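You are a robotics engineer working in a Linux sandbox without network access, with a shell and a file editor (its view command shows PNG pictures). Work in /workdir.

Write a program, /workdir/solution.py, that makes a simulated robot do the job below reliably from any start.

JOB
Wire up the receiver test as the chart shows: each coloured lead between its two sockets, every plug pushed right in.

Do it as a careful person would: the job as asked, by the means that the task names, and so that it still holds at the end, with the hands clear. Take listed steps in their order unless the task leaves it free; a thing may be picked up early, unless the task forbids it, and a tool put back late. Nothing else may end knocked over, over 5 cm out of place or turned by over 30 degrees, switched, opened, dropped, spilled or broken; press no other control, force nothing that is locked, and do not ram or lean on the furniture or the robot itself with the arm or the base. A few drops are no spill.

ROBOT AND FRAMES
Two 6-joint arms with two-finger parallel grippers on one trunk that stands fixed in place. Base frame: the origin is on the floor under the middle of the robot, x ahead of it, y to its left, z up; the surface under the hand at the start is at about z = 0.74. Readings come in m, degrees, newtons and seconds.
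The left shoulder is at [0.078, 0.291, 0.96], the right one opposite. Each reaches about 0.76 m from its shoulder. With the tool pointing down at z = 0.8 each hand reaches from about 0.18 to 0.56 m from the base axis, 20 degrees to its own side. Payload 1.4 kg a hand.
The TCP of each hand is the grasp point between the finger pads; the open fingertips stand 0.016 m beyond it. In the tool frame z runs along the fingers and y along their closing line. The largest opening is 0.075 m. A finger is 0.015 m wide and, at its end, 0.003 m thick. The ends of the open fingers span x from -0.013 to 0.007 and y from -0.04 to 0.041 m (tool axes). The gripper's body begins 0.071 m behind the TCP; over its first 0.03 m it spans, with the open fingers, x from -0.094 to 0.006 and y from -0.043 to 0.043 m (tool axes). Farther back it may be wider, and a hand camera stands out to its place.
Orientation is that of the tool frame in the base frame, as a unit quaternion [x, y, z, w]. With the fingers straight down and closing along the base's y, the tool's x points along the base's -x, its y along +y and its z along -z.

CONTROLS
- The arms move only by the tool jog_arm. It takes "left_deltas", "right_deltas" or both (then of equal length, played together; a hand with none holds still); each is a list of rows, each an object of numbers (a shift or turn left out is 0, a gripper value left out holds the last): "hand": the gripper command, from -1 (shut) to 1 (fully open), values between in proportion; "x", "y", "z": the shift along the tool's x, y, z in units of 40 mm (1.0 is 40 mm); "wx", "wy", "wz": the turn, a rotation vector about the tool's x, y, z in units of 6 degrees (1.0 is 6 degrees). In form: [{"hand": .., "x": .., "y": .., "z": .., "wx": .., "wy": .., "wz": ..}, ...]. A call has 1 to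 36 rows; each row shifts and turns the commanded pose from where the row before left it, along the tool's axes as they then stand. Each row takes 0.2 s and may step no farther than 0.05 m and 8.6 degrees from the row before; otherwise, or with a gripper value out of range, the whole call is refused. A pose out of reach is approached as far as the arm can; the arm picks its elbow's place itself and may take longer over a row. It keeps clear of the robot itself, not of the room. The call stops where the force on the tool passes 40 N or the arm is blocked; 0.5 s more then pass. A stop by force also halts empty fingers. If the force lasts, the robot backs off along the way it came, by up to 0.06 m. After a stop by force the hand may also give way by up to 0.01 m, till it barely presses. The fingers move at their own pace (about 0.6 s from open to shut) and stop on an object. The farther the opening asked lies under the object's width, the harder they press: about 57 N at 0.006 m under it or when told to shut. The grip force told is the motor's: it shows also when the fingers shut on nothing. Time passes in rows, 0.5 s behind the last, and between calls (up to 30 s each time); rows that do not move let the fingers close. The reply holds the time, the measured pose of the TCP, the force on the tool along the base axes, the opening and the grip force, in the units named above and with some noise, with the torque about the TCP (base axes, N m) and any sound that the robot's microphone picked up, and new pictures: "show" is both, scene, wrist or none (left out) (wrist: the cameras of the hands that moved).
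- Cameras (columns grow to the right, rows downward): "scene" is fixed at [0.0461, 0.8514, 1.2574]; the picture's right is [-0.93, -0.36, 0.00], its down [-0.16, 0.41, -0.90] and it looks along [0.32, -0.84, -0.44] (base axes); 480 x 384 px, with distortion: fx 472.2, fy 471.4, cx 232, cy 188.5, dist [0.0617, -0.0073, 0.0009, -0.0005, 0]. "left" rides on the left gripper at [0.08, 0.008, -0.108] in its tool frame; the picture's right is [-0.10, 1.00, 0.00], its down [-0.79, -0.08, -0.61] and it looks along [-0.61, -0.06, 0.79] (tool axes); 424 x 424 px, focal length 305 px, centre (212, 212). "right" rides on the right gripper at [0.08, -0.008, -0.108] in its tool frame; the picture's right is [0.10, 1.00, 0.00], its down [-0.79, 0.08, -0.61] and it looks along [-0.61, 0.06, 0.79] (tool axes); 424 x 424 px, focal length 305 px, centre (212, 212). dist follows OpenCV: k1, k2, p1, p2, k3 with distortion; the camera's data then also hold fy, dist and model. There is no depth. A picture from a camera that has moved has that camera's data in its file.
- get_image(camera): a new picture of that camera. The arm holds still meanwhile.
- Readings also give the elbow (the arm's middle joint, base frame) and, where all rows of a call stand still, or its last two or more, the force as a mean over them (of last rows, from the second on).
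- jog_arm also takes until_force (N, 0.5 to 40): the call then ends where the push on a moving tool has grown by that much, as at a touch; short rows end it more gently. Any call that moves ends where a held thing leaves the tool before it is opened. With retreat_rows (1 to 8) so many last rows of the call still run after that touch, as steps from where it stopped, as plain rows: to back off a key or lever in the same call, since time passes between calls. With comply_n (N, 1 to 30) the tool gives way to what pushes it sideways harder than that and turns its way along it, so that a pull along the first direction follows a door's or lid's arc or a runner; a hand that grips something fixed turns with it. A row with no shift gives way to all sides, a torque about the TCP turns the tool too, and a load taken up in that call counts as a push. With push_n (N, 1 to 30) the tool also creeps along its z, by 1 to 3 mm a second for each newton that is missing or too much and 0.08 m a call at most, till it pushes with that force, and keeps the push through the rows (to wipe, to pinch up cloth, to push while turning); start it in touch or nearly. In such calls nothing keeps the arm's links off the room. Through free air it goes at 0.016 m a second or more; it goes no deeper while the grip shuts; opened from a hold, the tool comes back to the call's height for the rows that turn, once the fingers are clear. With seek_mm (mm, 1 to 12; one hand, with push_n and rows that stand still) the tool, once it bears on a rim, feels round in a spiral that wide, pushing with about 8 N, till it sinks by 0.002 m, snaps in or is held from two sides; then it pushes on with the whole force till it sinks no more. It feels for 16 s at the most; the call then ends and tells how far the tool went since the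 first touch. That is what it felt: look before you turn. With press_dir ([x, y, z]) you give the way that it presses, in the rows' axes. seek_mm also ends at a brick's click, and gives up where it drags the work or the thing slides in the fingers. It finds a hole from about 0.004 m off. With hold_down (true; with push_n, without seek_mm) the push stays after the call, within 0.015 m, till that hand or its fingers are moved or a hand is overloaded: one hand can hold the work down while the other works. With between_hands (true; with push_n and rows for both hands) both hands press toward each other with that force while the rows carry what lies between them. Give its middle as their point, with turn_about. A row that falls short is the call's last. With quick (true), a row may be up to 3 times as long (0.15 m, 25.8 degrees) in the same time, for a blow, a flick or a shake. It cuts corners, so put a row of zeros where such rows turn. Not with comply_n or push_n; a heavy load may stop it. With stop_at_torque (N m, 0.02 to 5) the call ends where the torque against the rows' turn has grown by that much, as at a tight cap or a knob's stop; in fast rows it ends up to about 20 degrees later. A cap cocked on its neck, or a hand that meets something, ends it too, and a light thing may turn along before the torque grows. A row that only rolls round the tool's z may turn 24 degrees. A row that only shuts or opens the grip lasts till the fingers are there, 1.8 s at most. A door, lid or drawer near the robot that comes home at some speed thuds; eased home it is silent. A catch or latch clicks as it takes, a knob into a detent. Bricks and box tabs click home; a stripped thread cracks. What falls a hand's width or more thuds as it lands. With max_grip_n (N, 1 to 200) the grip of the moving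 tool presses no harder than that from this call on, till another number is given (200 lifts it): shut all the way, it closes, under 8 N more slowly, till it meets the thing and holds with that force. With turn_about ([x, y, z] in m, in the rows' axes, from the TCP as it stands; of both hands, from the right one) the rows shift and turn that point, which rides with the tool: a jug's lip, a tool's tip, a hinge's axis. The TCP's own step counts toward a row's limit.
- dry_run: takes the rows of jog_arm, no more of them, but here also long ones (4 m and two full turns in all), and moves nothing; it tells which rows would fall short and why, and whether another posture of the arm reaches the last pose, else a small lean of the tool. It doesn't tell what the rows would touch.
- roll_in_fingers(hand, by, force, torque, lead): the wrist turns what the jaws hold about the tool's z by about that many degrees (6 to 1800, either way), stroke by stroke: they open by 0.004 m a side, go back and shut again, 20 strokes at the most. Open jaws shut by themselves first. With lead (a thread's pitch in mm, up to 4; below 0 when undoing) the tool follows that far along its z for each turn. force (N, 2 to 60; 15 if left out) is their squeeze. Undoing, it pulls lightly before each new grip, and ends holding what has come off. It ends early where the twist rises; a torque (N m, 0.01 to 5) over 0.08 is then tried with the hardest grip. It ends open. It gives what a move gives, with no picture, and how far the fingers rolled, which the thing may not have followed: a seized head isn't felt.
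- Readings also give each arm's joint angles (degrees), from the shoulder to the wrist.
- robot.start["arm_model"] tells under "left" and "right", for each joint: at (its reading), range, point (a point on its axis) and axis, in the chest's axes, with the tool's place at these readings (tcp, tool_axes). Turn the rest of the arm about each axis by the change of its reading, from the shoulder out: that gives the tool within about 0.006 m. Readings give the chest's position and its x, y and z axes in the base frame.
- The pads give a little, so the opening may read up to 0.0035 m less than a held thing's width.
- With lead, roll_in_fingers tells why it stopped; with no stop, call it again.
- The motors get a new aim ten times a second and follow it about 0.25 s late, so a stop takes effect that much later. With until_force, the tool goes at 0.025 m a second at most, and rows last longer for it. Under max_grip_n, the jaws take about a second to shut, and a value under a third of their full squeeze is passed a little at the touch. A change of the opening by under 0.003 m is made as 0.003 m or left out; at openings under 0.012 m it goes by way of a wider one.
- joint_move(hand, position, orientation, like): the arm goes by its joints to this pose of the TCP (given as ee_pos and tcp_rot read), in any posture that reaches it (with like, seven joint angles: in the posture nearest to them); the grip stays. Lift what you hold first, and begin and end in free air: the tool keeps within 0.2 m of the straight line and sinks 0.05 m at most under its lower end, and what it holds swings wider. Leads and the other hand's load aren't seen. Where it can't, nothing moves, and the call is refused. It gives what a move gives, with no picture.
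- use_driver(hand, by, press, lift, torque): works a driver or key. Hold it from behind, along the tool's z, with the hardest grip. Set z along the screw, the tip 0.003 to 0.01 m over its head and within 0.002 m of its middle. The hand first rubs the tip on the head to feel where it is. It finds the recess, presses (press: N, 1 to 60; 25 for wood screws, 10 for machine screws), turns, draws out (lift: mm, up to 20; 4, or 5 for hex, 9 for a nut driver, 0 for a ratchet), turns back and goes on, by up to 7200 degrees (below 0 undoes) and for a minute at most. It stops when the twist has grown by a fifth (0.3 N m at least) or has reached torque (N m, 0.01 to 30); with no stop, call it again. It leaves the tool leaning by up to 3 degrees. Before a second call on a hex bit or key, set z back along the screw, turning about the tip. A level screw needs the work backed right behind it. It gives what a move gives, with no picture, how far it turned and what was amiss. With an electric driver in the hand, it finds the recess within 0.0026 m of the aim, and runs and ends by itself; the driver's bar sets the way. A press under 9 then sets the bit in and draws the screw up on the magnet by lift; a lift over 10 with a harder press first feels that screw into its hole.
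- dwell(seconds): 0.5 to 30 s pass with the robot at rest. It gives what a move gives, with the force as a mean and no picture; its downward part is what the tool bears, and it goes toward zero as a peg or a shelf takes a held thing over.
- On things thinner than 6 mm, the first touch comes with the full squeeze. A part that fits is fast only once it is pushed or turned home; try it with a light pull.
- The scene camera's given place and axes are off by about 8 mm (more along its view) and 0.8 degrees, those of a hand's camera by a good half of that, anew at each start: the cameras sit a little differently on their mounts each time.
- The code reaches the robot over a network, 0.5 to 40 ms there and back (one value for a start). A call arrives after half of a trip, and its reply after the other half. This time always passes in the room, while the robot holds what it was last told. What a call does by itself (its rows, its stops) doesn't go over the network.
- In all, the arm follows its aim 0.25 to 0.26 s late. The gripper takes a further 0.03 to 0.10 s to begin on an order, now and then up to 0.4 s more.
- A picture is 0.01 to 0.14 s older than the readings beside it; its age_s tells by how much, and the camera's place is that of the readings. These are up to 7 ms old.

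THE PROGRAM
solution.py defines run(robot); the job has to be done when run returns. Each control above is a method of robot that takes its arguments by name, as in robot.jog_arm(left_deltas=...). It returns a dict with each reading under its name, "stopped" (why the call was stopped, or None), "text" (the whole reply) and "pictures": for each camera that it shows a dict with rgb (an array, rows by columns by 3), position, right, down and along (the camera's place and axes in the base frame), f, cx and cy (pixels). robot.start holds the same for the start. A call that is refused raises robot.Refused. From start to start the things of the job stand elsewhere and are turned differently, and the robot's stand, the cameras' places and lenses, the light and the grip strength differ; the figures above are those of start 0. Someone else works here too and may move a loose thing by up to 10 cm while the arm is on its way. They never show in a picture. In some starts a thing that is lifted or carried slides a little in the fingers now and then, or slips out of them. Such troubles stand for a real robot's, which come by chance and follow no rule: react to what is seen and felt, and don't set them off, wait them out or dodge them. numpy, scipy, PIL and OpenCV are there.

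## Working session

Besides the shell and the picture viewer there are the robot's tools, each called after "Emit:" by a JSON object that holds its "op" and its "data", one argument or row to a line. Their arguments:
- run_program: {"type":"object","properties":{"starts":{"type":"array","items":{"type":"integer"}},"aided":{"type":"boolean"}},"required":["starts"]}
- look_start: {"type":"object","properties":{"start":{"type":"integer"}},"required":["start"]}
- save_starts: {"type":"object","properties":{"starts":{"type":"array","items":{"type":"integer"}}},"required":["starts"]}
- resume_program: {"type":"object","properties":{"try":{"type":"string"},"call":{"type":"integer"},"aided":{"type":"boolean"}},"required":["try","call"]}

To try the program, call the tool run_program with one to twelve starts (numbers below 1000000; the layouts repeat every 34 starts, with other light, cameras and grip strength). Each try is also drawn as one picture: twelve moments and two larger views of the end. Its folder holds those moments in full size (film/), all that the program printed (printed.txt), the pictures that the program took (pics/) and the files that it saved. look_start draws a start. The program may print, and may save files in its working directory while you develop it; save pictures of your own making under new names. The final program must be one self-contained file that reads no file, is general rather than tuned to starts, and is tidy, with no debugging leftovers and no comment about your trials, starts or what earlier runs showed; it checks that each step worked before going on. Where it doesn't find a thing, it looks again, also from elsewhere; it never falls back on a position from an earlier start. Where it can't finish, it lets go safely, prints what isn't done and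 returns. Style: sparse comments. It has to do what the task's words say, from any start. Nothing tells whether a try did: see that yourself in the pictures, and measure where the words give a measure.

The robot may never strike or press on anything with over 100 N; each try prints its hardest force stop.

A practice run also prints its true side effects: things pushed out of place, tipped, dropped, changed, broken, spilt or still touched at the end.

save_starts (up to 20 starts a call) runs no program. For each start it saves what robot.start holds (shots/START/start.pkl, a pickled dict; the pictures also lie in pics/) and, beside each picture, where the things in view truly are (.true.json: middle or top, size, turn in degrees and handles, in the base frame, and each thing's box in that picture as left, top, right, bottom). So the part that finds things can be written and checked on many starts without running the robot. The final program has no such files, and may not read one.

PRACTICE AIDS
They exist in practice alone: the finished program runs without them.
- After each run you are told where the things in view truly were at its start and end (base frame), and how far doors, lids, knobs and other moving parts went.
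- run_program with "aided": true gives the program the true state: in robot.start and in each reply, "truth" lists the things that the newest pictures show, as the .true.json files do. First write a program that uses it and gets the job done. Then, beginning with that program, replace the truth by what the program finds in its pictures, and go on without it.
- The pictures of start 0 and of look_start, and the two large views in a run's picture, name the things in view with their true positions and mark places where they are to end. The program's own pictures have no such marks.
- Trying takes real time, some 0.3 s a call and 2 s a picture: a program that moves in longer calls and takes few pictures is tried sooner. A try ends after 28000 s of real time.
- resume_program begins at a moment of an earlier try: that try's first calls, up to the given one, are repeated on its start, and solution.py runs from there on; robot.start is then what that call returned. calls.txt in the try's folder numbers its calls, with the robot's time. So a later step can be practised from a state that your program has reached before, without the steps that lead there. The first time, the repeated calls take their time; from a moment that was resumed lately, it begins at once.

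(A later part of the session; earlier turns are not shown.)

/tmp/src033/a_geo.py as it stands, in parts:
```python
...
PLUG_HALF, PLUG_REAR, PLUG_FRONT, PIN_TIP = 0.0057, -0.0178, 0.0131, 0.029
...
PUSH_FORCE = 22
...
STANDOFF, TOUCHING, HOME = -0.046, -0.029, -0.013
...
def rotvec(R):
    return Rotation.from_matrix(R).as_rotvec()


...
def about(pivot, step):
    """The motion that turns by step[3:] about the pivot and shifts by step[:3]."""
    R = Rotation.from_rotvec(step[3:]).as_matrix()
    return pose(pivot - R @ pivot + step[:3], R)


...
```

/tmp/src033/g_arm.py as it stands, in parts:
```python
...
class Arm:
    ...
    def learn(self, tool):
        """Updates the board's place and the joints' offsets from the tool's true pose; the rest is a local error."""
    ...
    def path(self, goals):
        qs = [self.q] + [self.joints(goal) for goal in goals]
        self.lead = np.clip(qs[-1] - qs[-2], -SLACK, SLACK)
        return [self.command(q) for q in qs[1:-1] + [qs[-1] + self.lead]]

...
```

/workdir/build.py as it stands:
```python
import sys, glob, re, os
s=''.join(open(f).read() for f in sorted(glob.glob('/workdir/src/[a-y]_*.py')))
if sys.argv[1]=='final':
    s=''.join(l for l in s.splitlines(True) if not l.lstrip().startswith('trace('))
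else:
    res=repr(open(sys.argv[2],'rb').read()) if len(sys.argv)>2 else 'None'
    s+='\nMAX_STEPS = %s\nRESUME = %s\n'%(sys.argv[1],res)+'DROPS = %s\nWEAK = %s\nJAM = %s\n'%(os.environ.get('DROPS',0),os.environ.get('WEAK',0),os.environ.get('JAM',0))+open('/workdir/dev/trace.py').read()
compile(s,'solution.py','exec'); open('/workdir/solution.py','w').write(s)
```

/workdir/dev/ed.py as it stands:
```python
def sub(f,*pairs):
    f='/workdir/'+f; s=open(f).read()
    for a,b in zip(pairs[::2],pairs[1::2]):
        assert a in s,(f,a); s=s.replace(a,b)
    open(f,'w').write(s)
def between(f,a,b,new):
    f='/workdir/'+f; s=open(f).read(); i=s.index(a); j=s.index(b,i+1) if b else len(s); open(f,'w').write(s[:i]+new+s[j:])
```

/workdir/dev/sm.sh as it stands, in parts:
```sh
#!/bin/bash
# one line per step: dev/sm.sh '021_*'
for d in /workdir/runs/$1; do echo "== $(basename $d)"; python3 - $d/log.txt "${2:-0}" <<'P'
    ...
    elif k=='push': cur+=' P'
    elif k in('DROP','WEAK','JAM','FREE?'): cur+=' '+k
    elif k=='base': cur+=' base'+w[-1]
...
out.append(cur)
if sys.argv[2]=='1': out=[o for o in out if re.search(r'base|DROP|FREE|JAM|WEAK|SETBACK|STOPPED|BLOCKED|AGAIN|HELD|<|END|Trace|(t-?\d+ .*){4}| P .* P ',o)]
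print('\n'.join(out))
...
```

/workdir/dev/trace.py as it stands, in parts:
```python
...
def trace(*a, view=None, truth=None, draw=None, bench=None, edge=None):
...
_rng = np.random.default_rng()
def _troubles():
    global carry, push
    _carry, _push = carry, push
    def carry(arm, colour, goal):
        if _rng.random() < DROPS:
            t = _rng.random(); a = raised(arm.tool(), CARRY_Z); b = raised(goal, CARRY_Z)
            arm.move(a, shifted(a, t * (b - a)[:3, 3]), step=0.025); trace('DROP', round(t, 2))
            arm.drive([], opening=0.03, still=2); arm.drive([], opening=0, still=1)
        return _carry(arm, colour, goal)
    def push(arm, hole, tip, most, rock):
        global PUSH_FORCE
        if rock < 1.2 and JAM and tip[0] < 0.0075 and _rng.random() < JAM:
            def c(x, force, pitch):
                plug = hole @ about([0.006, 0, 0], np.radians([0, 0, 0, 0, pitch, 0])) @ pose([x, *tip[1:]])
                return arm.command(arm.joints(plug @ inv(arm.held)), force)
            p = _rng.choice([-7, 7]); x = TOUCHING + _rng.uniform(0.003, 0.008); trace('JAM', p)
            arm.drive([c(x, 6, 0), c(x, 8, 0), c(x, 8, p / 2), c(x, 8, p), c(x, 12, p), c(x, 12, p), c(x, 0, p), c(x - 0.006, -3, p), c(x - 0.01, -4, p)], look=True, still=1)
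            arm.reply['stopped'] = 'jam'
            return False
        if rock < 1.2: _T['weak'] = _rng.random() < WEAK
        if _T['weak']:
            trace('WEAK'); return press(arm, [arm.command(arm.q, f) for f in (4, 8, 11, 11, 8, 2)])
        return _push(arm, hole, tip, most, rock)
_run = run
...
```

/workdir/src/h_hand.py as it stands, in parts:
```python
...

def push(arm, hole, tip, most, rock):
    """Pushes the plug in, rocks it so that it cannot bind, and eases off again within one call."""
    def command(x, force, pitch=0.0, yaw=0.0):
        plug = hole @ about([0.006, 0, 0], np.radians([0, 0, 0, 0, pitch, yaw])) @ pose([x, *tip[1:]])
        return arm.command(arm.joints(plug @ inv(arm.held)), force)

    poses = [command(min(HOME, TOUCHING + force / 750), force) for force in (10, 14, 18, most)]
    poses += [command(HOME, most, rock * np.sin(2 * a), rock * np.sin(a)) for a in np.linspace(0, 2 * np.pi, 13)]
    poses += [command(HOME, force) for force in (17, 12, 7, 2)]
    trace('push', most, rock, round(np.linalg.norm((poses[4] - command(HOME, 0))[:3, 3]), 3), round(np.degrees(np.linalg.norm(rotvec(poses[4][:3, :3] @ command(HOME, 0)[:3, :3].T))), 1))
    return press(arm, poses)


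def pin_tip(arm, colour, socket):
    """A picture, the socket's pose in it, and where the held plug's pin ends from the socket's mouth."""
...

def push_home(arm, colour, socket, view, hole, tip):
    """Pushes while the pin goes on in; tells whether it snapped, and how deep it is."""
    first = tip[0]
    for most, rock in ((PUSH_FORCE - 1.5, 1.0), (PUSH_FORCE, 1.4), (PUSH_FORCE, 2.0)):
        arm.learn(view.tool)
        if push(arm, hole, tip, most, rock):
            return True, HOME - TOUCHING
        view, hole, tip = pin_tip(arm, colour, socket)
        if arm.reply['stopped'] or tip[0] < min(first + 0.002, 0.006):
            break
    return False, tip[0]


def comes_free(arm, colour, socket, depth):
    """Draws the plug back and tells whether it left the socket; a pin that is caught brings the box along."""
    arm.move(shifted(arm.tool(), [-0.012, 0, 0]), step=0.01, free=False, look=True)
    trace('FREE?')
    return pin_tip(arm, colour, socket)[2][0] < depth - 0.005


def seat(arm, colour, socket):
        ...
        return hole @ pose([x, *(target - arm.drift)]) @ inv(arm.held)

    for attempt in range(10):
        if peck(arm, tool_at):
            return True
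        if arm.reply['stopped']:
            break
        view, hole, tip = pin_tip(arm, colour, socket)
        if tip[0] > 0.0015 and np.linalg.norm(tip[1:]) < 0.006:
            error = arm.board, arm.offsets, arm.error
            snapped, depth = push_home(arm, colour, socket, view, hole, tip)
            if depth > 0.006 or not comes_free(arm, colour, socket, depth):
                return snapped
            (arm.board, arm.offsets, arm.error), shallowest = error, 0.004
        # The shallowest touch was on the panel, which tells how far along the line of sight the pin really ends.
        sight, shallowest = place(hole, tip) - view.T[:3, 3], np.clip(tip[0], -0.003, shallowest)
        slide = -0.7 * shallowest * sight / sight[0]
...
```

```bash
cd /workdir; cat > /tmp/e5.py <<'E'
import sys; sys.path.insert(0,'/workdir/dev')
from ed import *
sub('src/h_hand.py','''def push(arm, hole, tip, most, rock):
    """Pushes the plug in, rocks it so that it cannot bind, and eases off again within one call."""
''','''def push(arm, hole, tip, most, rock, nod):
    """Pushes the plug in, nodding and rocking it so that it cannot bind, and eases off again within one call."""
''','''    poses = [command(min(HOME, TOUCHING + force / 750), force) for force in (10, 14, 18, most)]
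''','''    nods = nod * np.sin(np.linspace(0, 2 * np.pi, 13)) if nod else [0]
    poses = [command(TOUCHING + 0.012, 10, pitch) for pitch in nods]
    poses += [command(HOME, force) for force in (14, 18, most)]
''', "trace('push', most, rock, round(np.linalg.norm((poses[4] - command(HOME, 0))[:3, 3]), 3), round(np.degrees(np.linalg.norm(rotvec(poses[4][:3, :3] @ command(HOME, 0)[:3, :3].T))), 1))", "trace('push', most, rock, nod)")
between('src/h_hand.py','def push_home(','def comes_free(','''def push_home(arm, colour, socket, view, hole, tip):
    """Pushes while the pin is in the socket; tells whether it snapped, and how deep it is."""
    for how in ((PUSH_FORCE - 1.5, 1.0, 0), (PUSH_FORCE - 1, 1.4, 6), (PUSH_FORCE, 2.0, 9)):
        arm.learn(view.tool)
        if push(arm, hole, tip, *how):
            return True, HOME - TOUCHING
        view, hole, tip = pin_tip(arm, colour, socket)
        if not entered(tip):
            break
    return False, tip[0]


''')
sub('src/h_hand.py','''def push_home(''','''def entered(tip):
    return tip[0] > 0.0015 and np.linalg.norm(tip[1:]) < 0.006


def push_home(''','if tip[0] > 0.0015 and np.linalg.norm(tip[1:]) < 0.006:','if entered(tip):')
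sub('dev/trace.py','def push(arm, hole, tip, most, rock):','def push(arm, hole, tip, most, rock, nod):','_push(arm, hole, tip, most, rock)','_push(arm, hole, tip, most, rock, nod)',
'''    global carry, push
''','''    global carry, push, refit_held
    _refit = refit_held
    def refit_held(view, colour, held):
        held = _refit(view, colour, held)
        if _rng.random() < TILT:
            a = _rng.uniform(5, 10) * _rng.choice([1, 1, -1]); trace('TILT%+.0f' % a)
            held = held @ about(np.array([PIN_TIP, 0, 0]), np.radians([0, 0, 0, 0, a, 0]))
        return held
''')
sub('build.py',"JAM = %s\\n'%(","JAM = %s\\nTILT = %s\\n'%(","os.environ.get('JAM',0))","os.environ.get('JAM',0),os.environ.get('TILT',0))")
sub('dev/sm.sh',"elif k in('DROP','WEAK','JAM','FREE?')","elif k in('DROP','WEAK','JAM','FREE?') or k.startswith('TILT')","base|DROP|","base|DROP|TILT|")
E
python3 /tmp/e5.py; grep -n "def push(" -A16 src/h_hand.py; TILT=0.7 python3 build.py 40
```

```text
148:def push(arm, hole, tip, most, rock, nod):
149-    """Pushes the plug in, nodding and rocking it so that it cannot bind, and eases off again within one call."""
150-    def command(x, force, pitch=0.0, yaw=0.0):
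151-        plug = hole @ about([0.006, 0, 0], np.radians([0, 0, 0, 0, pitch, yaw])) @ pose([x, *tip[1:]])
152-        return arm.command(arm.joints(plug @ inv(arm.held)), force)
153-
154-    nods = nod * np.sin(np.linspace(0, 2 * np.pi, 13)) if nod else [0]
155-    poses = [command(TOUCHING + 0.012, 10, pitch) for pitch in nods]
156-    poses += [command(HOME, force) for force in (14, 18, most)]
157-    poses += [command(HOME, most, rock * np.sin(2 * a), rock * np.sin(a)) for a in np.linspace(0, 2 * np.pi, 13)]
158-    poses += [command(HOME, force) for force in (17, 12, 7, 2)]
159-    trace('push', most, rock, nod)
160-    return press(arm, poses)
161-
162-
163-def pin_tip(arm, colour, socket):
164-    """A picture, the socket's pose in it, and where the held plug's pin ends from the socket's mouth."""
```

Emit:
{"op": "run_program", "data": {
  "starts": [332,331,324,311],
  "aided": true
}}

```text
start 332: the program ran to its end; ended at 519 s after 309 calls; force stops 0; side effects: none; picture: runs/038_start332/film.png
truly, at the start (base frame, m): red test lead middle [0.343, 0.302, 0.753]; red banana plug middle [0.43, 0.33, 0.756], turned -91.0 degrees; red banana plug middle [0.43, 0.272, 0.756], turned -91.0 degrees; black test lead middle [0.34, 0.082, 0.753]; black banana plug middle [0.428, 0.11, 0.756], turned -91.0 degrees; black banana plug middle [0.427, 0.052, 0.756], turned -91.0 degrees; yellow test lead middle [0.341, 0.192, 0.753]; yellow banana plug middle [0.429, 0.22, 0.756], turned -91.0 degrees; yellow banana plug middle [0.429, 0.162, 0.756], turned -91.0 degrees; green test lead middle [0.338, -0.138, 0.753]; green banana plug middle [0.425, -0.11, 0.756], turned -91.0 degrees; green banana plug middle [0.425, -0.168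, 0.756], turned -91.0 degrees; blue test lead middle [0.339, -0.028, 0.753]; blue banana plug middle [0.427, 0.0, 0.756], turned -91.0 degrees; blue banana plug middle [0.426, -0.058, 0.756], turned -91.0 degrees; white test lead middle [0.336, -0.248, 0.753]
truly, at the end (base frame, m): red test lead middle [0.41, 0.194, 0.799]; red banana plug middle [0.482, 0.13, 0.802], turned -91.0 degrees; red banana plug middle [0.483, 0.258, 0.802], turned -90.0 degrees; black test lead middle [0.397, 0.194, 0.786]; black banana plug middle [0.482, 0.218, 0.802], turned -91.0 degrees; black banana plug middle [0.482, 0.17, 0.802], turned -91.0 degrees; yellow test lead middle [0.407, 0.043, 0.789]; yellow banana plug middle [0.481, 0.002, 0.802], turned -91.0 degrees; yellow banana plug middle [0.482, 0.09, 0.802], turned -90.0 degrees; green test lead middle [0.406, 0.01, 0.792]; green banana plug middle [0.48, -0.038, 0.802], turned -91.0 degrees; green banana plug middle [0.481, 0.05, 0.802], turned -90.0 degrees; blue test lead middle [0.397, -0.141, 0.791]; blue banana plug middle [0.48, -0.078, 0.802], turned -90.0 degrees; blue banana plug middle [0.479, -0.206, 0.802], turned -91.0 degrees; white test lead middle [0.399, -0.137, 0.794]
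12 of 12 plugs are pushed home.

start 331: the program ran to its end; ended at 610 s after 344 calls; force stops 0; side effects: none; picture: runs/038_start331/film.png
truly, at the start (base frame, m): red test lead middle [0.383, 0.151, 0.753]; red banana plug middle [0.471, 0.18, 0.756], turned -90.0 degrees; red banana plug middle [0.47, 0.122, 0.756], turned -90.0 degrees; black test lead middle [0.382, -0.069, 0.753]; black banana plug middle [0.47, -0.04, 0.756], turned -90.0 degrees; black banana plug middle [0.469, -0.098, 0.756], turned -90.0 degrees; yellow test lead middle [0.383, 0.041, 0.753]; yellow banana plug middle [0.47, 0.07, 0.756], turned -90.0 degrees; yellow banana plug middle [0.47, 0.012, 0.756], turned -90.0 degrees; green test lead middle [0.381, -0.289, 0.753]; green banana plug middle [0.469, -0.26, 0.756], turned -90.0 degrees; green banana plug middle [0.468, -0.318, 0.756], turned -90.0 degrees; blue test lead middle [0.382, -0.179, 0.753]; blue banana plug middle [0.469, -0.15, 0.756], turned -90.0 degrees; blue banana plug middle [0.469, -0.208, 0.756], turned -90.0 degrees; white test lead middle [0.381, -0.399, 0.753]
truly, at the end (base frame, m): red test lead middle [0.453, 0.043, 0.799]; red banana plug middle [0.526, -0.02, 0.802], turned -91.0 degrees; red banana plug middle [0.526, 0.107, 0.802], turned -90.0 degrees; black test lead middle [0.441, 0.043, 0.785]; black banana plug middle [0.526, 0.067, 0.802], turned -90.0 degrees; black banana plug middle [0.526, 0.019, 0.802], turned -90.0 degrees; yellow test lead middle [0.45, -0.107, 0.788]; yellow banana plug middle [0.523, -0.147, 0.802], turned -91.0 degrees; yellow banana plug middle [0.525, -0.061, 0.802], turned -90.0 degrees; green test lead middle [0.448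, -0.138, 0.792]; green banana plug middle [0.522, -0.187, 0.802], turned -91.0 degrees; green banana plug middle [0.525, -0.101, 0.802], turned -90.0 degrees; blue test lead middle [0.441, -0.292, 0.791]; blue banana plug middle [0.521, -0.228, 0.802], turned -91.0 degrees; blue banana plug middle [0.524, -0.356, 0.802], turned -91.0 degrees; white test lead middle [0.442, -0.286, 0.794]
Planning anew: the fingers did not close well on the white plug.
12 of 12 plugs are pushed home.

start 324: the program ran to its end; ended at 1203 s after 1060 calls; force stops 0; side effects: none; picture: runs/038_start324/film.png
truly, at the start (base frame, m): red test lead middle [0.271, 0.362, 0.753]; red banana plug middle [0.36, 0.386, 0.756], turned -93.0 degrees; red banana plug middle [0.356, 0.328, 0.756], turned -93.0 degrees; black test lead middle [0.258, 0.142, 0.753]; black banana plug middle [0.347, 0.166, 0.756], turned -93.0 degrees; black banana plug middle [0.344, 0.108, 0.756], turned -93.0 degrees; yellow test lead middle [0.264, 0.252, 0.753]; yellow banana plug middle [0.353, 0.276, 0.756], turned -93.0 degrees; yellow banana plug middle [0.35, 0.218, 0.756], turned -93.0 degrees; green test lead middle [0.246, -0.078, 0.753]; green banana plug middle [0.335, -0.053, 0.756], turned -93.0 degrees; green banana plug middle [0.332, -0.111, 0.756], turned -93.0 degrees; blue test lead middle [0.252, 0.032, 0.753]; blue banana plug middle [0.341, 0.056, 0.756], turned -93.0 degrees; blue banana plug middle [0.338, -0.002, 0.756], turned -93.0 degrees; white test lead middle [0.24, -0.187, 0.753]
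truly, at the end (base frame, m): red test lead middle [0.273, 0.362, 0.753]; red banana plug middle [0.362, 0.386, 0.756], turned -93.0 degrees; red banana plug middle [0.359, 0.328, 0.756], turned -93.0 degrees; black test lead middle [0.32, 0.25, 0.793]; black banana plug middle [0.408, 0.267, 0.802], turned -93.0 degrees; black banana plug middle [0.405, 0.222, 0.802], turned -94.0 degrees; yellow test lead middle [0.322, 0.1, 0.792]; yellow banana plug middle [0.395, 0.055, 0.802], turned -94.0 degrees; yellow banana plug middle [0.4, 0.142, 0.802], turned -93.0 degrees; green test lead middle [0.321, 0.066, 0.789]; green banana plug middle [0.393, 0.016, 0.802], turned -94.0 degrees; green banana plug middle [0.398, 0.102, 0.802], turned -93.0 degrees; blue test lead middle [0.27, -0.017, 0.753]; blue banana plug middle [0.352, -0.004, 0.756], turned -100.0 degrees; blue banana plug middle [0.361, -0.03, 0.756], turned -84.0 degrees; white test lead middle [0.25, -0.182, 0.753]
Planning anew: no arm reaches the yellow plug.
Planning anew: no arm reaches the yellow plug.
Planning anew: no arm reaches the yellow plug.
Planning anew: no arm reaches the yellow plug.
Planning anew: no arm reaches the yellow plug.
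Planning anew: no arm reaches the yellow plug.
Planning anew: no arm reaches the yellow plug.
Planning anew: no arm reaches the yellow plug.
Planning anew: no arm reaches the yellow plug.
Planning anew: the yellow plug is not where it was.
Planning anew: no arm reaches the yellow plug.
Planning anew: no arm reaches the yellow plug.
Planning anew: no arm reaches the yellow plug.
Planning anew: no arm reaches the yellow plug.
Planning anew: no arm reaches the yellow plug.
Planning anew: no arm reaches the yellow plug.
Planning anew: no arm reaches the yellow plug.
Planning anew: no arm reaches the yellow plug.
Planning anew: no arm reaches the yellow plug.
Planning anew: no arm reaches the yellow plug.
Planning anew: no arm reaches the yellow plug.
Planning anew: no arm reaches the yellow plug.
Planning anew: no arm reaches the yellow plug.
Planning anew: no arm reaches the yellow plug.
step limit

start 311: the program ran to its end; ended at 966 s after 1230 calls; force stops 0; side effects: none; picture: runs/038_start311/film.png
truly, at the start (base frame, m): red test lead middle [0.284, 0.214, 0.753]; red banana plug middle [0.371, 0.243, 0.756], turned -90.0 degrees; red banana plug middle [0.371, 0.185, 0.756], turned -90.0 degrees; black test lead middle [0.284, -0.006, 0.753]; black banana plug middle [0.372, 0.023, 0.756], turned -90.0 degrees; black banana plug middle [0.372, -0.035, 0.756], turned -90.0 degrees; yellow test lead middle [0.284, 0.104, 0.753]; yellow banana plug middle [0.371, 0.133, 0.756], turned -90.0 degrees; yellow banana plug middle [0.372, 0.075, 0.756], turned -90.0 degrees; green test lead middle [0.285, -0.226, 0.753]; green banana plug middle [0.373, -0.197, 0.756], turned -90.0 degrees; green banana plug middle [0.373, -0.255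, 0.756], turned -90.0 degrees; blue test lead middle [0.285, -0.116, 0.753]; blue banana plug middle [0.372, -0.087, 0.756], turned -90.0 degrees; blue banana plug middle [0.373, -0.145, 0.756], turned -90.0 degrees; white test lead middle [0.286, -0.336, 0.753]
truly, at the end (base frame, m): red test lead middle [0.343, 0.093, 0.776]; red banana plug middle [0.43, 0.043, 0.802], turned -90.0 degrees; red banana plug middle [0.415, 0.166, 0.759], turned 121.0 degrees; black test lead middle [0.345, 0.098, 0.788]; black banana plug middle [0.429, 0.131, 0.802], turned -90.0 degrees; black banana plug middle [0.429, 0.083, 0.802], turned -89.0 degrees; yellow test lead middle [0.356, -0.045, 0.789]; yellow banana plug middle [0.43, -0.085, 0.802], turned -90.0 degrees; yellow banana plug middle [0.43, 0.003, 0.802], turned -89.0 degrees; green test lead middle [0.355, -0.078, 0.792]; green banana plug middle [0.431, -0.125, 0.802], turned -90.0 degrees; green banana plug middle [0.43, -0.037, 0.802], turned -89.0 degrees; blue test lead middle [0.349, -0.227, 0.789]; blue banana plug middle [0.431, -0.165, 0.802], turned -89.0 degrees; blue banana plug middle [0.431, -0.29, 0.802], turned -91.0 degrees; white test lead middle [0.331, -0.274, 0.774]
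Planning anew: the blue plug found no hole.
Planning anew: the fingers did not close well on the red plug.
Planning anew: the fingers did not close well on the red plug.
Planning anew: the fingers did not close well on the red plug.
Planning anew: the fingers did not close well on the red plug.
Planning anew: the fingers did not close well on the red plug.
Planning anew: the fingers did not close well on the red plug.
Planning anew: no arm reaches the red plug.
Planning anew: no arm reaches the red plug.
Planning anew: no arm reaches the red plug.
Planning anew: no arm reaches the red plug.
Planning anew: no arm reaches the red plug.
Planning anew: no arm reaches the red plug.
Planning anew: no arm reaches the red plug.
Planning anew: no arm reaches the red plug.
Planning anew: no arm reaches the red plug.
Planning anew: no arm reaches the red plug.
Planning anew: no arm reaches the red plug.
Planning anew: no arm reaches the red plug.
Planning anew: no arm reaches the red plug.
Planning anew: no arm reaches the red plug.
step limit
```

```bash
cd /workdir && ls && ls runs | tail -20 && wc -l src/*.py && cat build.py
```

```text
build.py
dev
mont.py
pics
runs
shots
solution.py
src
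start0
v
036_start324
036_start325
036_start326
036_start327
036_start328
036_start329
036_start330
036_start331
036_start332
036_start333
036_start334
036_start335
037_start314
037_start324
037_start331
037_start332
038_start311
038_start324
038_start331
038_start332
   91 src/a_geo.py
   84 src/b_view.py
  129 src/c_panel.py
  153 src/d_plug.py
   35 src/e_chart.py
   30 src/f_kin.py
  205 src/g_arm.py
  235 src/h_hand.py
  329 src/j_job.py
 1291 total
import sys, glob, re, os
s=''.join(open(f).read() for f in sorted(glob.glob('/workdir/src/[a-y]_*.py')))
if sys.argv[1]=='final':
    s=''.join(l for l in s.splitlines(True) if not l.lstrip().startswith('trace('))
else:
    res=repr(open(sys.argv[2],'rb').read()) if len(sys.argv)>2 else 'None'
    s+='\nMAX_STEPS = %s\nRESUME = %s\n'%(sys.argv[1],res)+'DROPS = %s\nWEAK = %s\nJAM = %s\nTILT = %s\n'%(os.environ.get('DROPS',0),os.environ.get('WEAK',0),os.environ.get('JAM',0),os.environ.get('TILT',0))+open('/workdir/dev/trace.py').read()
compile(s,'solution.py','exec'); open('/workdir/solution.py','w').write(s)
```

```bash
cd /workdir && cat src/h_hand.py
```

```text
def grip(pitch, tip):
    """The tool's pose on a lying plug, with the fingertips at tip along it and just clear of the mat."""
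    s, c = np.sin(np.radians(pitch)), np.cos(np.radians(pitch))
    return hand_pose([tip - 0.016 * s + 0.0014 * c, 0, 0.016 * c + max(0.0067 * s, -0.0043 * s) - 0.0032], pitch)


def raised(T, height):
    return shifted(T, [0, 0, max(0, height - T[2, 3])])


def clears_boxes(tool):
    corners = np.array([[-0.004, 0.014, 0.016], [-0.094, 0.043, -0.071], [-0.094, 0.055, -0.11], [0.007, 0.055, -0.07],
                        [0.1, 0.03, -0.09], [0.007, 0.014, 0.016]])
    hull = np.linspace(corners, np.roll(corners, 1, 0), 30).reshape(-1, 3)
    x, _, z = place(tool, np.r_[hull, hull * [1, -1, 1]]).T
    return not ((x > -0.003) & (z < BOX_TOP + 0.003) | (x > 0.01) & (z < BOX_TOP + 0.018)).any()


def unrolled(T):
    return pose(T[:3, 3], turn('z', heading(T)) @ turn('y', -np.degrees(np.arcsin(T[2, 0]))))


def between_fingers(T):
    """A plug's pose in the tool frame, squared up as the fingers will have it."""
    return pose(T[:3, 3] * [1, 0, 1], turn('y', np.degrees(np.arctan2(-T[2, 0], T[0, 0]))))


def finger_room(tool, obstacles):
    """How far out from the middle each finger's inner face may stand without touching the obstacles."""
    x, y, z = place(inv(tool), obstacles).T
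    front, back = np.interp(z, FINGER[:3, 2], FINGER[:3, 0]), np.interp(z, FINGER[:3:-1, 2], FINGER[:3:-1, 1])
    thick = 0.0022 + (back - 0.0022) * np.clip((x - front) / (0.0067 - front), 0, 1)
    beside = (z < 0.018) & (z > -0.06) & (x > front - 0.002) & (x < 0.009)
    return np.array([np.min((side * y - thick)[beside & (side * y > 0)], initial=0.0224) for side in (1, -1)])


def aim_at(view, colour, T, least):
    """The plug's pose as the hand's camera sees it now."""
    fit = fit_plug(view, colour, T, (0.0002, 0.003, 0.003, 0.003, 0.005, 0.1), (6, 4, 3, 2, 1.5))
    trace('plug', np.round(fit.T[:3, 3] * 1000, 1), np.round(np.degrees(rotvec(fit.T[:3, :3])), 1), np.round(fit[1:], 2), np.round((inv(T) @ fit.T)[:3, 3] * 1000, 1), truth=(None, colour, fit.T), draw=(view, fit.T))
    if fit.edges < 0.2 or fit.sure < least:
        raise Setback('the %s plug is not where it was' % colour)
    return unrolled(fit.T)


def pick(arm, plug, hold, obstacles):
    """Grips a plug, each finger going down midway between it and its neighbour, and notes how it is held."""
    left, right = np.maximum(0.008, (finger_room(plug.T @ hold, obstacles) + PLUG_HALF) / 2)
    around = shifted(hold, [0, (left - right) / 2, 0])
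    above = shifted(plug.T @ around, [0, 0, 0.05])
    arm.move(raised(above, TRAVEL_Z), above, opening=left + right, look=True)
    view = arm.look()
    T = fit_plug(view, plug.colour, plug.T, LYING, (6, 4, 3, 2, 1.5), along('x', 0, -9, 9)).T
    trace('recheck', np.round((inv(plug.T) @ T)[:3, 3] * 1000, 1))
    T = aim_at(view, plug.colour, T if distance(T, plug.T) > 0.0065 else plug.T, 0.55)
    for _ in range(3):
        arm.move(shifted(T @ around, [0, 0, 0.017]), step=0.02, look=True)
        T = aim_at(arm.look(), plug.colour, T, 0.3)
        arm.settle(shifted(T @ around, [0, 0, 0.017]), [0.004, 0.002, 0.006])
        arm.move(T @ around, step=0.01, free=False)
        arm.settle(T @ around, [0.002, 0.003, 0.002])
        if (arm.tool() - T @ around)[2, 3] < 0.003:
            break
        trace('BLOCKED', np.round((arm.tool() - T @ around)[:3, 3] * 1000, 1))
    else:
        raise Setback('the fingers do not get down beside the %s plug' % plug.colour)
    hitch = arm.drive([], opening=0, still=1, look=True)
    view = arm.look(within=0.003)
    held = between_fingers(inv(view.tool) @ T)
    trace('gripped', arm.gap, np.round([left * 1000, right * 1000]).astype(int).tolist().__repr__().strip("[]"), np.round((inv(held) - hold)[:3, 3] * 1000, 1), truth=(arm, plug.colour, view.tool @ held), draw=(view, view.tool @ held))
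    if hitch or not arm.holding or (np.abs(inv(held) - hold)[:3, 3] > 0.004).any():
        raise Setback('the fingers did not close well on the %s plug' % plug.colour)
    arm.held = held


def carry(arm, colour, goal):
    """Takes the hand with its plug to a pose by way of the free air above the cords."""
    arm.move(raised(arm.tool(), CARRY_Z), raised(goal, CARRY_Z), goal, step=0.025, look=True)
    if not arm.holding:
        raise Setback('the %s plug slipped out' % colour)
    return arm.look()


def refit_held(view, colour, held):
    """Where the plug sits in the fingers now."""
    fit = fit_plug(view, colour, view.tool @ held, (0.0002, 0.0002, 0.002, 0.001, 0.006, 0.001), (3, 2, 1.5),
                   along('z', 0, -2, 2, -4, 4, -6, 6), 30)
    trace('held', np.round((inv(view.tool @ held) @ fit.T)[:3, 3] * 1000, 1), np.round(fit[1:], 2), truth=(None, colour, fit.T), draw=(view, fit.T))
    return between_fingers(inv(view.tool) @ fit.T)


def let_go(arm, look=False):
    arm.drive([arm.command(arm.q)])
    arm.drive([], opening=max(RELEASE, arm.gap), still=1)
    tool, arm.held = arm.tool(), None
    arm.move(shifted(tool, [0, 0, 0.02]), raised(shifted(tool, [0, 0, 0.05]), TRAVEL_Z), step=0.02, look=look)


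def lay(arm, colour, goal):
    above = shifted(goal, [0, 0, 0.02])
    carry(arm, colour, above)
    arm.settle(above, [0.003, 0.0015, 0.004])
    arm.move(goal, step=0.01, free=False)
    let_go(arm)


def socket_pose(view, socket):
    """The boxes stand loose, so each is fitted by itself."""
    mine = np.abs(PANEL[0][:, 1] - BOX_Y[(socket + 2) // 4]) < 0.08
    best = 25, np.eye(4)
    for yaw, x in itertools.product((0, 0.04, -0.04, 0.08, -0.08), (0, -0.004, 0.004, -0.008, 0.008, -0.012)):
        guess = about(SOCKETS[socket], [x, 0, 0, 0, 0, yaw])
        T, found, seen = align(view, view.smooth.min(-1), rigid(PANEL[0][mine], PANEL[1][mine]), guess,
                               SOCKETS[socket], [0.001, 0.002, 1e-5, 1e-5, 1e-5, 0.01], (3, 2, 1.5))
        best = max(best, (found - 6 * bool(x) - 4 * bool(yaw), T), key=lambda fit: fit[0])
        if found > 0.5 * seen:
            break
    return best[1] @ pose(SOCKETS[socket])


def plug_in_socket(view, colour, socket):
    """The fit of a plug of this colour in the socket, and how far it stands out from being home."""
    home = socket_pose(view, socket) @ pose([HOME, 0, 0])
    fit = fit_plug(view, colour, home, (0.002, 0.0002, 0.0002, 0.1, 0.005, 0.005), (3, 2, 1.5),
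                   along('x', *range(0, -16, -3)), 12)
    return fit, (home - fit.T)[0, 3]


def press(arm, poses, still=0):
    """Tells whether the plug was heard to snap in."""
    arm.drive(poses, look=True, still=still)
    return 'snap' in arm.reply['text']


def peck(arm, tool_at):
    """Draws back, brings the pin to the panel with every joint turning one way, and presses lightly."""
    touch = arm.joints(tool_at(TOUCHING + 0.002))
    way = (touch - arm.joints(tool_at(TOUCHING - 0.008))) / 0.01
    lead = SLACK * np.sign(way)
    back = arm.command(touch - np.sign(way) * np.maximum(0.01 * np.abs(way), 0.014) - lead)
    near, there = (arm.command(touch + d * way + lead) for d in (-0.005, 0))
    firm = [arm.command(touch + lead, 3), arm.command(touch + 0.003 * way + lead, 7)]
    return press(arm, [back, back, near, near, there, there] + firm, still=1)


def push(arm, hole, tip, most, rock, nod):
    """Pushes the plug in, nodding and rocking it so that it cannot bind, and eases off again within one call."""
    def command(x, force, pitch=0.0, yaw=0.0):
        plug = hole @ about([0.006, 0, 0], np.radians([0, 0, 0, 0, pitch, yaw])) @ pose([x, *tip[1:]])
        return arm.command(arm.joints(plug @ inv(arm.held)), force)

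    nods = nod * np.sin(np.linspace(0, 2 * np.pi, 13)) if nod else [0]
    poses = [command(TOUCHING + 0.012, 10, pitch) for pitch in nods]
    poses += [command(HOME, force) for force in (14, 18, most)]
    poses += [command(HOME, most, rock * np.sin(2 * a), rock * np.sin(a)) for a in np.linspace(0, 2 * np.pi, 13)]
    poses += [command(HOME, force) for force in (17, 12, 7, 2)]
    trace('push', most, rock, nod)
    return press(arm, poses)


def pin_tip(arm, colour, socket):
    """A picture, the socket's pose in it, and where the held plug's pin ends from the socket's mouth."""
    if not arm.holding:
        raise Setback('the %s plug slipped out' % colour)
    view = arm.look(learn=False)
    hole = socket_pose(view, socket)
    tip = place(inv(hole) @ view.tool @ arm.held, [PIN_TIP, 0, 0])
    trace('tip', np.round(tip * 1000, 1), 'drift', np.round(arm.drift * 1000, 1), np.round(np.degrees(rotvec((inv(hole) @ view.tool @ arm.held)[:3, :3])), 1), truth=(arm, colour, view.tool @ arm.held), draw=(view, view.tool @ arm.held))
    return view, hole, tip


def entered(tip):
    return tip[0] > 0.0015 and np.linalg.norm(tip[1:]) < 0.006


def push_home(arm, colour, socket, view, hole, tip):
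    """Pushes while the pin is in the socket; tells whether it snapped, and how deep it is."""
    for how in ((PUSH_FORCE - 1.5, 1.0, 0), (PUSH_FORCE - 1, 1.4, 6), (PUSH_FORCE, 2.0, 9)):
        arm.learn(view.tool)
        if push(arm, hole, tip, *how):
            return True, HOME - TOUCHING
        view, hole, tip = pin_tip(arm, colour, socket)
        if not entered(tip):
            break
    return False, tip[0]


def comes_free(arm, colour, socket, depth):
    """Draws the plug back and tells whether it left the socket; a pin that is caught brings the box along."""
    arm.move(shifted(arm.tool(), [-0.012, 0, 0]), step=0.01, free=False, look=True)
    trace('FREE?')
    return pin_tip(arm, colour, socket)[2][0] < depth - 0.005


def seat(arm, colour, socket):
    """Pecks until the pin is in, then pushes; after each miss the picture and the places tried guide the next peck."""
    view = carry(arm, colour, pose(SOCKETS[socket] + [STANDOFF, 0, 0]) @ inv(arm.held))
    hole, arm.held = socket_pose(view, socket), refit_held(view, colour, arm.held)
    steps = np.arange(-24, 25) * 0.00025
    grid = np.stack(np.meshgrid(steps, steps), -1)
    belief, target = (1 + ((grid / [0.001, 0.0016]) ** 2).sum(-1)) ** -2.5, np.zeros(2)
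    tip, shallowest = np.zeros(3), 0.004

    def tool_at(x):
        return hole @ pose([x, *(target - arm.drift)]) @ inv(arm.held)

    for attempt in range(10):
        if peck(arm, tool_at):
            return True
        if arm.reply['stopped']:
            break
        view, hole, tip = pin_tip(arm, colour, socket)
        if entered(tip):
            error = arm.board, arm.offsets, arm.error
            snapped, depth = push_home(arm, colour, socket, view, hole, tip)
            if depth > 0.006 or not comes_free(arm, colour, socket, depth):
                return snapped
            (arm.board, arm.offsets, arm.error), shallowest = error, 0.004
        # The shallowest touch was on the panel, which tells how far along the line of sight the pin really ends.
        sight, shallowest = place(hole, tip) - view.T[:3, 3], np.clip(tip[0], -0.003, shallowest)
        slide = -0.7 * shallowest * sight / sight[0]
        arm.held = shifted(arm.held, slide @ view.tool[:3, :3] * [1, 0, 1])
        tip, shallowest = tip + slide, shallowest + slide[0]
        arm.drift = arm.drift + max(1 / (attempt + 1.2), 0.5) * (tip[1:] - target)
        if np.linalg.norm(arm.drift) > 0.014:
            break
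        belief = belief * (1 - 0.9 * np.exp(-(np.linalg.norm(grid - tip[1:], axis=-1) / 0.0013) ** 4))
        target = grid.reshape(-1, 2)[cv2.GaussianBlur(belief, (0, 0), 3).argmax()]
    arm.drift = np.zeros(2)
    if not comes_free(arm, colour, socket, tip[0]):
        return False
    arm.move(shifted(arm.tool(), [-0.01, 0, 0]), step=0.01)
    raise Setback('the %s plug found no hole' % colour)
```

```bash
cd /workdir && dev/sm.sh '038_*' 1 | cut -c1-260
```

```text
== 038_start311
 nofix#3 base160.4 base164.5 c+ c+ s12
5@72 SEAT yellow -62 136 3 4 L p38 g(2,0) TILT+5 t3 P t5 P snap s11
6@89 SEAT yellow -57 188 41 6 L p38 g(-1,-1) HELD[-0.0, 2.3]-0.3 0.5 0.2/90 TILT+9 t-2 t0 t3 P t5 P t7 P snap s10
7@107 SEAT green -64 -136 0 7 R p38 g(0,0) TILT+6 t-2 t4 P t7 P snap s9
8@123 SEAT green -58 -187 -40 5 R p38 g(0,0) t-2 t0 t5 P t13 P t13 P snap s8
10@155 SEAT black -57 92 -31 2 L p38 g(-1,0) TILT+7 t-3 t2 P t5 P snap s6
12@187 SEAT blue -45 -112 7 11 R p38 g(0,0) TILT+10 t-1 t2 P t4 P t6 FREE? t-2 t0 t0 t0 t0 t0 t0 t0 t0 FREE? t-10 SETBACK the blue plug found no hole s6
13@218 SEAT blue -44 -108 29 11 R p38 g(-1,-2) t3 P t13 P snap t16 P t16 i0.13 s5
14@238 AGAIN 11 R g(0,-2) t17 P t17 P t17 P t17 i-0.07 s5
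15@255 AGAIN 11 R g(0,-2) t17 P t17 P t17 P t17 i-0.98 s5
16@272 SEAT blue -55 -96 47 8 R p38 g(1,0) HELD[-0.0, -0.2] 6.2 -1.1 1.1/90 TILT+6 t-1 t-1 t2 P t7 P snap s4
17@289 SEAT red -66 246 0 0 L p38 g(0,-1) HELD[0.0, 0.6] 5.9 -0.2 0.4/90 TILT+10 t-2 t-1 t3 P t5 P t6 i14.9 s3 s3
18@307 AGAIN 0 L g(0,1) SETBACK the fingers did not close well on the red plug s3 s3
19@320 AGAIN 0 L g(0,0) SETBACK the fingers did not close well on the red plug s3 s3
20@332 AGAIN 0 L g(-1,0) SETBACK the fingers did not close well on the red plug s3 s3
21@347 AGAIN 0 L g(-1,-1) SETBACK the fingers did not close well on the red plug s3 s3
22@360 AGAIN 0 L g(0,-1) SETBACK the fingers did not close well on the red plug s3 s3
23@373 AGAIN 0 L g(0,-2) SETBACK the fingers did not close well on the red plug s3 s3
24@385 SEAT red -64 300 18 3 L p38 nofix#214 g(-1,-1) HELD[-0.0, 1.0]9.2 0.2 0.1/90 TILT+8 t-3 t-2 t0 t3 P t5 P t6 P snap s? s3
25@407 SETBACK no arm reaches the red plug s? s3
26@456 SETBACK no arm reaches the red plug s? s? s? s?
27@507 SETBACK no arm reaches the red plug s? s? s3
28@604 SETBACK no arm reaches the red plug s2 s3
29@657 SETBACK no arm reaches the red plug s? s? s? s?
30@708 SETBACK no arm reaches the red plug s? s? s3
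31@758 SETBACK no arm reaches the red plug s3
32@827 SETBACK no arm reaches the red plug s? s? s? s?
33@878 SETBACK no arm reaches the red plug s? s3
34@927 SETBACK no arm reaches the red plug s2 s2 s3
35@977 SETBACK no arm reaches the red plug s? s3
36@1047 SETBACK no arm reaches the red plug s2 s2 s2 s2
37@1098 SEAT white -64 -256 -7 10 R p38 g(-2,-1) TILT-7 t2 P STOPPED stopped in row 8 (right hand): the arm was blocked; the commanded pose is n t2 P STOPPED stopped in row 23 (right hand): the arm was blocked; the commanded pose is  t7 P STOPPED stopped in ro
38@1116 AGAIN 10 R g(0,-1) t7 P snap s2
39@1129 SETBACK no arm reaches the red plug s? s? s? s?
40@1182 SETBACK no arm reaches the red plug s2
1230 966.4 END real 2123 s
== 038_start324
 base164.0 base164.7 c+ c+ s12
6@92 SEAT yellow -62 135 0 4 L p38 g(0,0) TILT+9 t-1 t3 P t5 P t6 P t5 FREE? t5 i9.17 s? s? s? s?
7@113 SETBACK no arm reaches the yellow plug s10 s11 s? s?
8@148 SETBACK no arm reaches the yellow plug s10 s11 s? s?
9@173 SETBACK no arm reaches the yellow plug s10 s11 s? s?
10@200 SETBACK no arm reaches the yellow plug s11 s11 s? s?
11@235 SETBACK no arm reaches the yellow plug s? s? s? s?
12@258 SETBACK no arm reaches the yellow plug s11 s11 s? s?
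13@283 SETBACK no arm reaches the yellow plug s? s? s? s?
14@308 SETBACK no arm reaches the yellow plug s11 s11 s? s?
15@347 SETBACK no arm reaches the yellow plug s? s? s? s?
16@376 SEAT yellow -19 56 -7 4 L p38 SETBACK the yellow plug is not where it was s9 s11 s? s?
17@387 SETBACK no arm reaches the yellow plug s10 s11 s? s?
18@414 SETBACK no arm reaches the yellow plug s9 s11 s11 s11
20@454 SEAT green -41 -137 -6 7 R p38 g(0,0) TILT+6 t-2 t3 P t6 P snap s10 s11
21@471 SETBACK no arm reaches the yellow plug s9 s11
22@510 SETBACK no arm reaches the yellow plug s? s? s? s?
23@551 SETBACK no arm reaches the yellow plug s? s? s? s?
24@592 SETBACK no arm reaches the yellow plug s9 s10 s? s?
25@633 SETBACK no arm reaches the yellow plug s9 s11
26@660 SETBACK no arm reaches the yellow plug s8 s10 s10 s?
27@697 SETBACK no arm reaches the yellow plug s9 s10 s? s?
28@738 SETBACK no arm reaches the yellow plug s? s? s? s?
29@765 SETBACK no arm reaches the yellow plug s9 s10 s? s11
30@806 SETBACK no arm reaches the yellow plug s? s? s? s?
31@847 SETBACK no arm reaches the yellow plug s9 s11
32@886 SETBACK no arm reaches the yellow plug s? s? s? s11
33@927 SEAT green -57 -188 -40 5 R p38 g(1,-1) TILT+6 t1 t-4 t4 P t6 P snap s9 s10
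35@959 SEAT yellow -57 188 42 6 L p38 g(0,-1) HELD[-0.0, 2.1] 3.9 -0.4 -0.2/92 t7 P snap s7 s8
36@974 SEAT black -46 113 -8 1 L p38 g(-2,1) TILT+5 t3 P t5 P t5 FREE? t2 i-1.53 s7
37@991 AGAIN 1 L g(3,0) t15 P t17 P t17 P t23 i7.38 s? s7
38@1012 AGAIN 1 L g(0,-2) t9 P t14 P snap t16 P t16 i1.54 s7
39@1029 SEAT black -56 95 -33 2 L p38 g(-1,-1) HELD[0.0, -0.5] 7. -4.8 1. /90 t7 P snap s6
40@1043 SHIFT white -65 -246 0 -50 -256 0 R p38 g(0,0) s6
1060 1202.6 END real 2257 s
== 038_start331
 nofix#3 base161.1 nofix#4 base160.0 c- c+ c- c+ s12
7@99 SEAT green -64 -137 0 7 R p38 g(0,-2) TILT+9 t1 t0 t-4 t2 P t4 P t5 P snap s9
8@120 SEAT green -58 -187 -41 5 R p38 g(-2,0) TILT+6 t0 t-2 t4 P t6 P snap s8
9@137 SEAT black -44 106 -11 1 L p38 g(-1,-1) TILT+6 t2 P t5 P snap s7
12@188 SEAT blue -46 -112 7 11 R p38 g(0,1) t-2 t-1 t0 t5 P snap s5
13@206 SEAT blue -56 -98 43 8 R p38 g(1,1) TILT-9 t-2 t3 P STOPPED stopped in row 8 (right hand): the arm was blocked; the commanded pose is n t4 P STOPPED stopped in row 21 (right hand): the arm was blocked; the commanded pose is  t5 P STOPPED stopped in row 
14@226 AGAIN 8 R g(1,-1) t12 P snap s4
15@240 SEAT red -65 246 0 0 L p38 g(-1,-1) HELD[0.0, 0.9] 4.7 -1.4 0.6/91 TILT+8 t-2 t3 P t5 P t5 P snap s3
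16@258 SEAT red -62 304 23 3 L p38 nofix#132 nofix#133 g(-1,-1) HELD[0.0, 0.7] 4.4 -0.4 0.6/90 t5 P snap s2
17@272 SEAT white -64 -256 -6 10 R p38 g(1,-2) TILT+7 t-3 t3 P t5 P snap t16 P t16 i-0.24 s1
18@291 AGAIN 10 R g(-2,-5) SETBACK the fingers did not close well on the white plug s1
19@305 AGAIN 10 R g(1,-2) t16 P t16 P t17 P t16 i0.46 s1
20@323 SEAT white -61 -299 -39 9 R p38 nofix#166 nofix#167 g(-1,-1) TILT-6 t-2 t4 P STOPPED stopped in row 10 (right hand): the arm was blocked; the commanded pose is  t4 P STOPPED stopped in row 25 (right hand): the arm was blocked; the commanded pose is  t10
21@343
344 610.2 END real 1401 s
== 038_start332
 nofix#3 base159.9 nofix#4 base159.7 c+ c+ s12
6@87 SEAT yellow -57 187 40 6 L p38 g(-2,1) TILT+8 t-2 t3 P t5 P snap s10
8@118 SEAT green -58 -187 -39 5 R p38 g(-1,1) TILT+6 t2 P t6 P snap s7 s8
10@148 SEAT black -55 96 -30 2 L p38 g(2,1) TILT-8 t2 P STOPPED stopped in row 9 (left hand): the arm was blocked; the commanded pose is no t2 P STOPPED stopped in row 22 (left hand): the arm was blocked; the commanded pose is n t4 P STOPPED stopped in row 23 
11@166 AGAIN 2 L g(0,-1) t10 P snap s6
14@210 SEAT blue -54 -98 42 8 R p38 g(0,1) TILT-5 t-1 t0 t5 P t6 P t12 P t14 i3.24 s4
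15@231 AGAIN 8 R g(1,0) t13 P snap s4
16@244 SEAT red -66 245 0 0 L p38 g(0,0) HELD[0.0, 0.5] 4.3 -0.5 1.3/92 TILT-5 t3 P STOPPED stopped in row 10 (left hand): the arm was blocked; the commanded pose is n t4 P STOPPED stopped in row 25 (left hand): the arm was blocked; the commanded pose is n sna
17@259 SEAT red -62 302 22 3 L p38 nofix#138 g(-1,0) HELD[-0.0, 1.4] 4.2 2.3 -0.9/90 t-3 t5 P snap s2
18@274 SEAT white -63 -255 -4 10 R p38 g(1,1) TILT+8 t-3 t2 P t4 P snap s1
20@308
309 518.9 END real 1108 s
```

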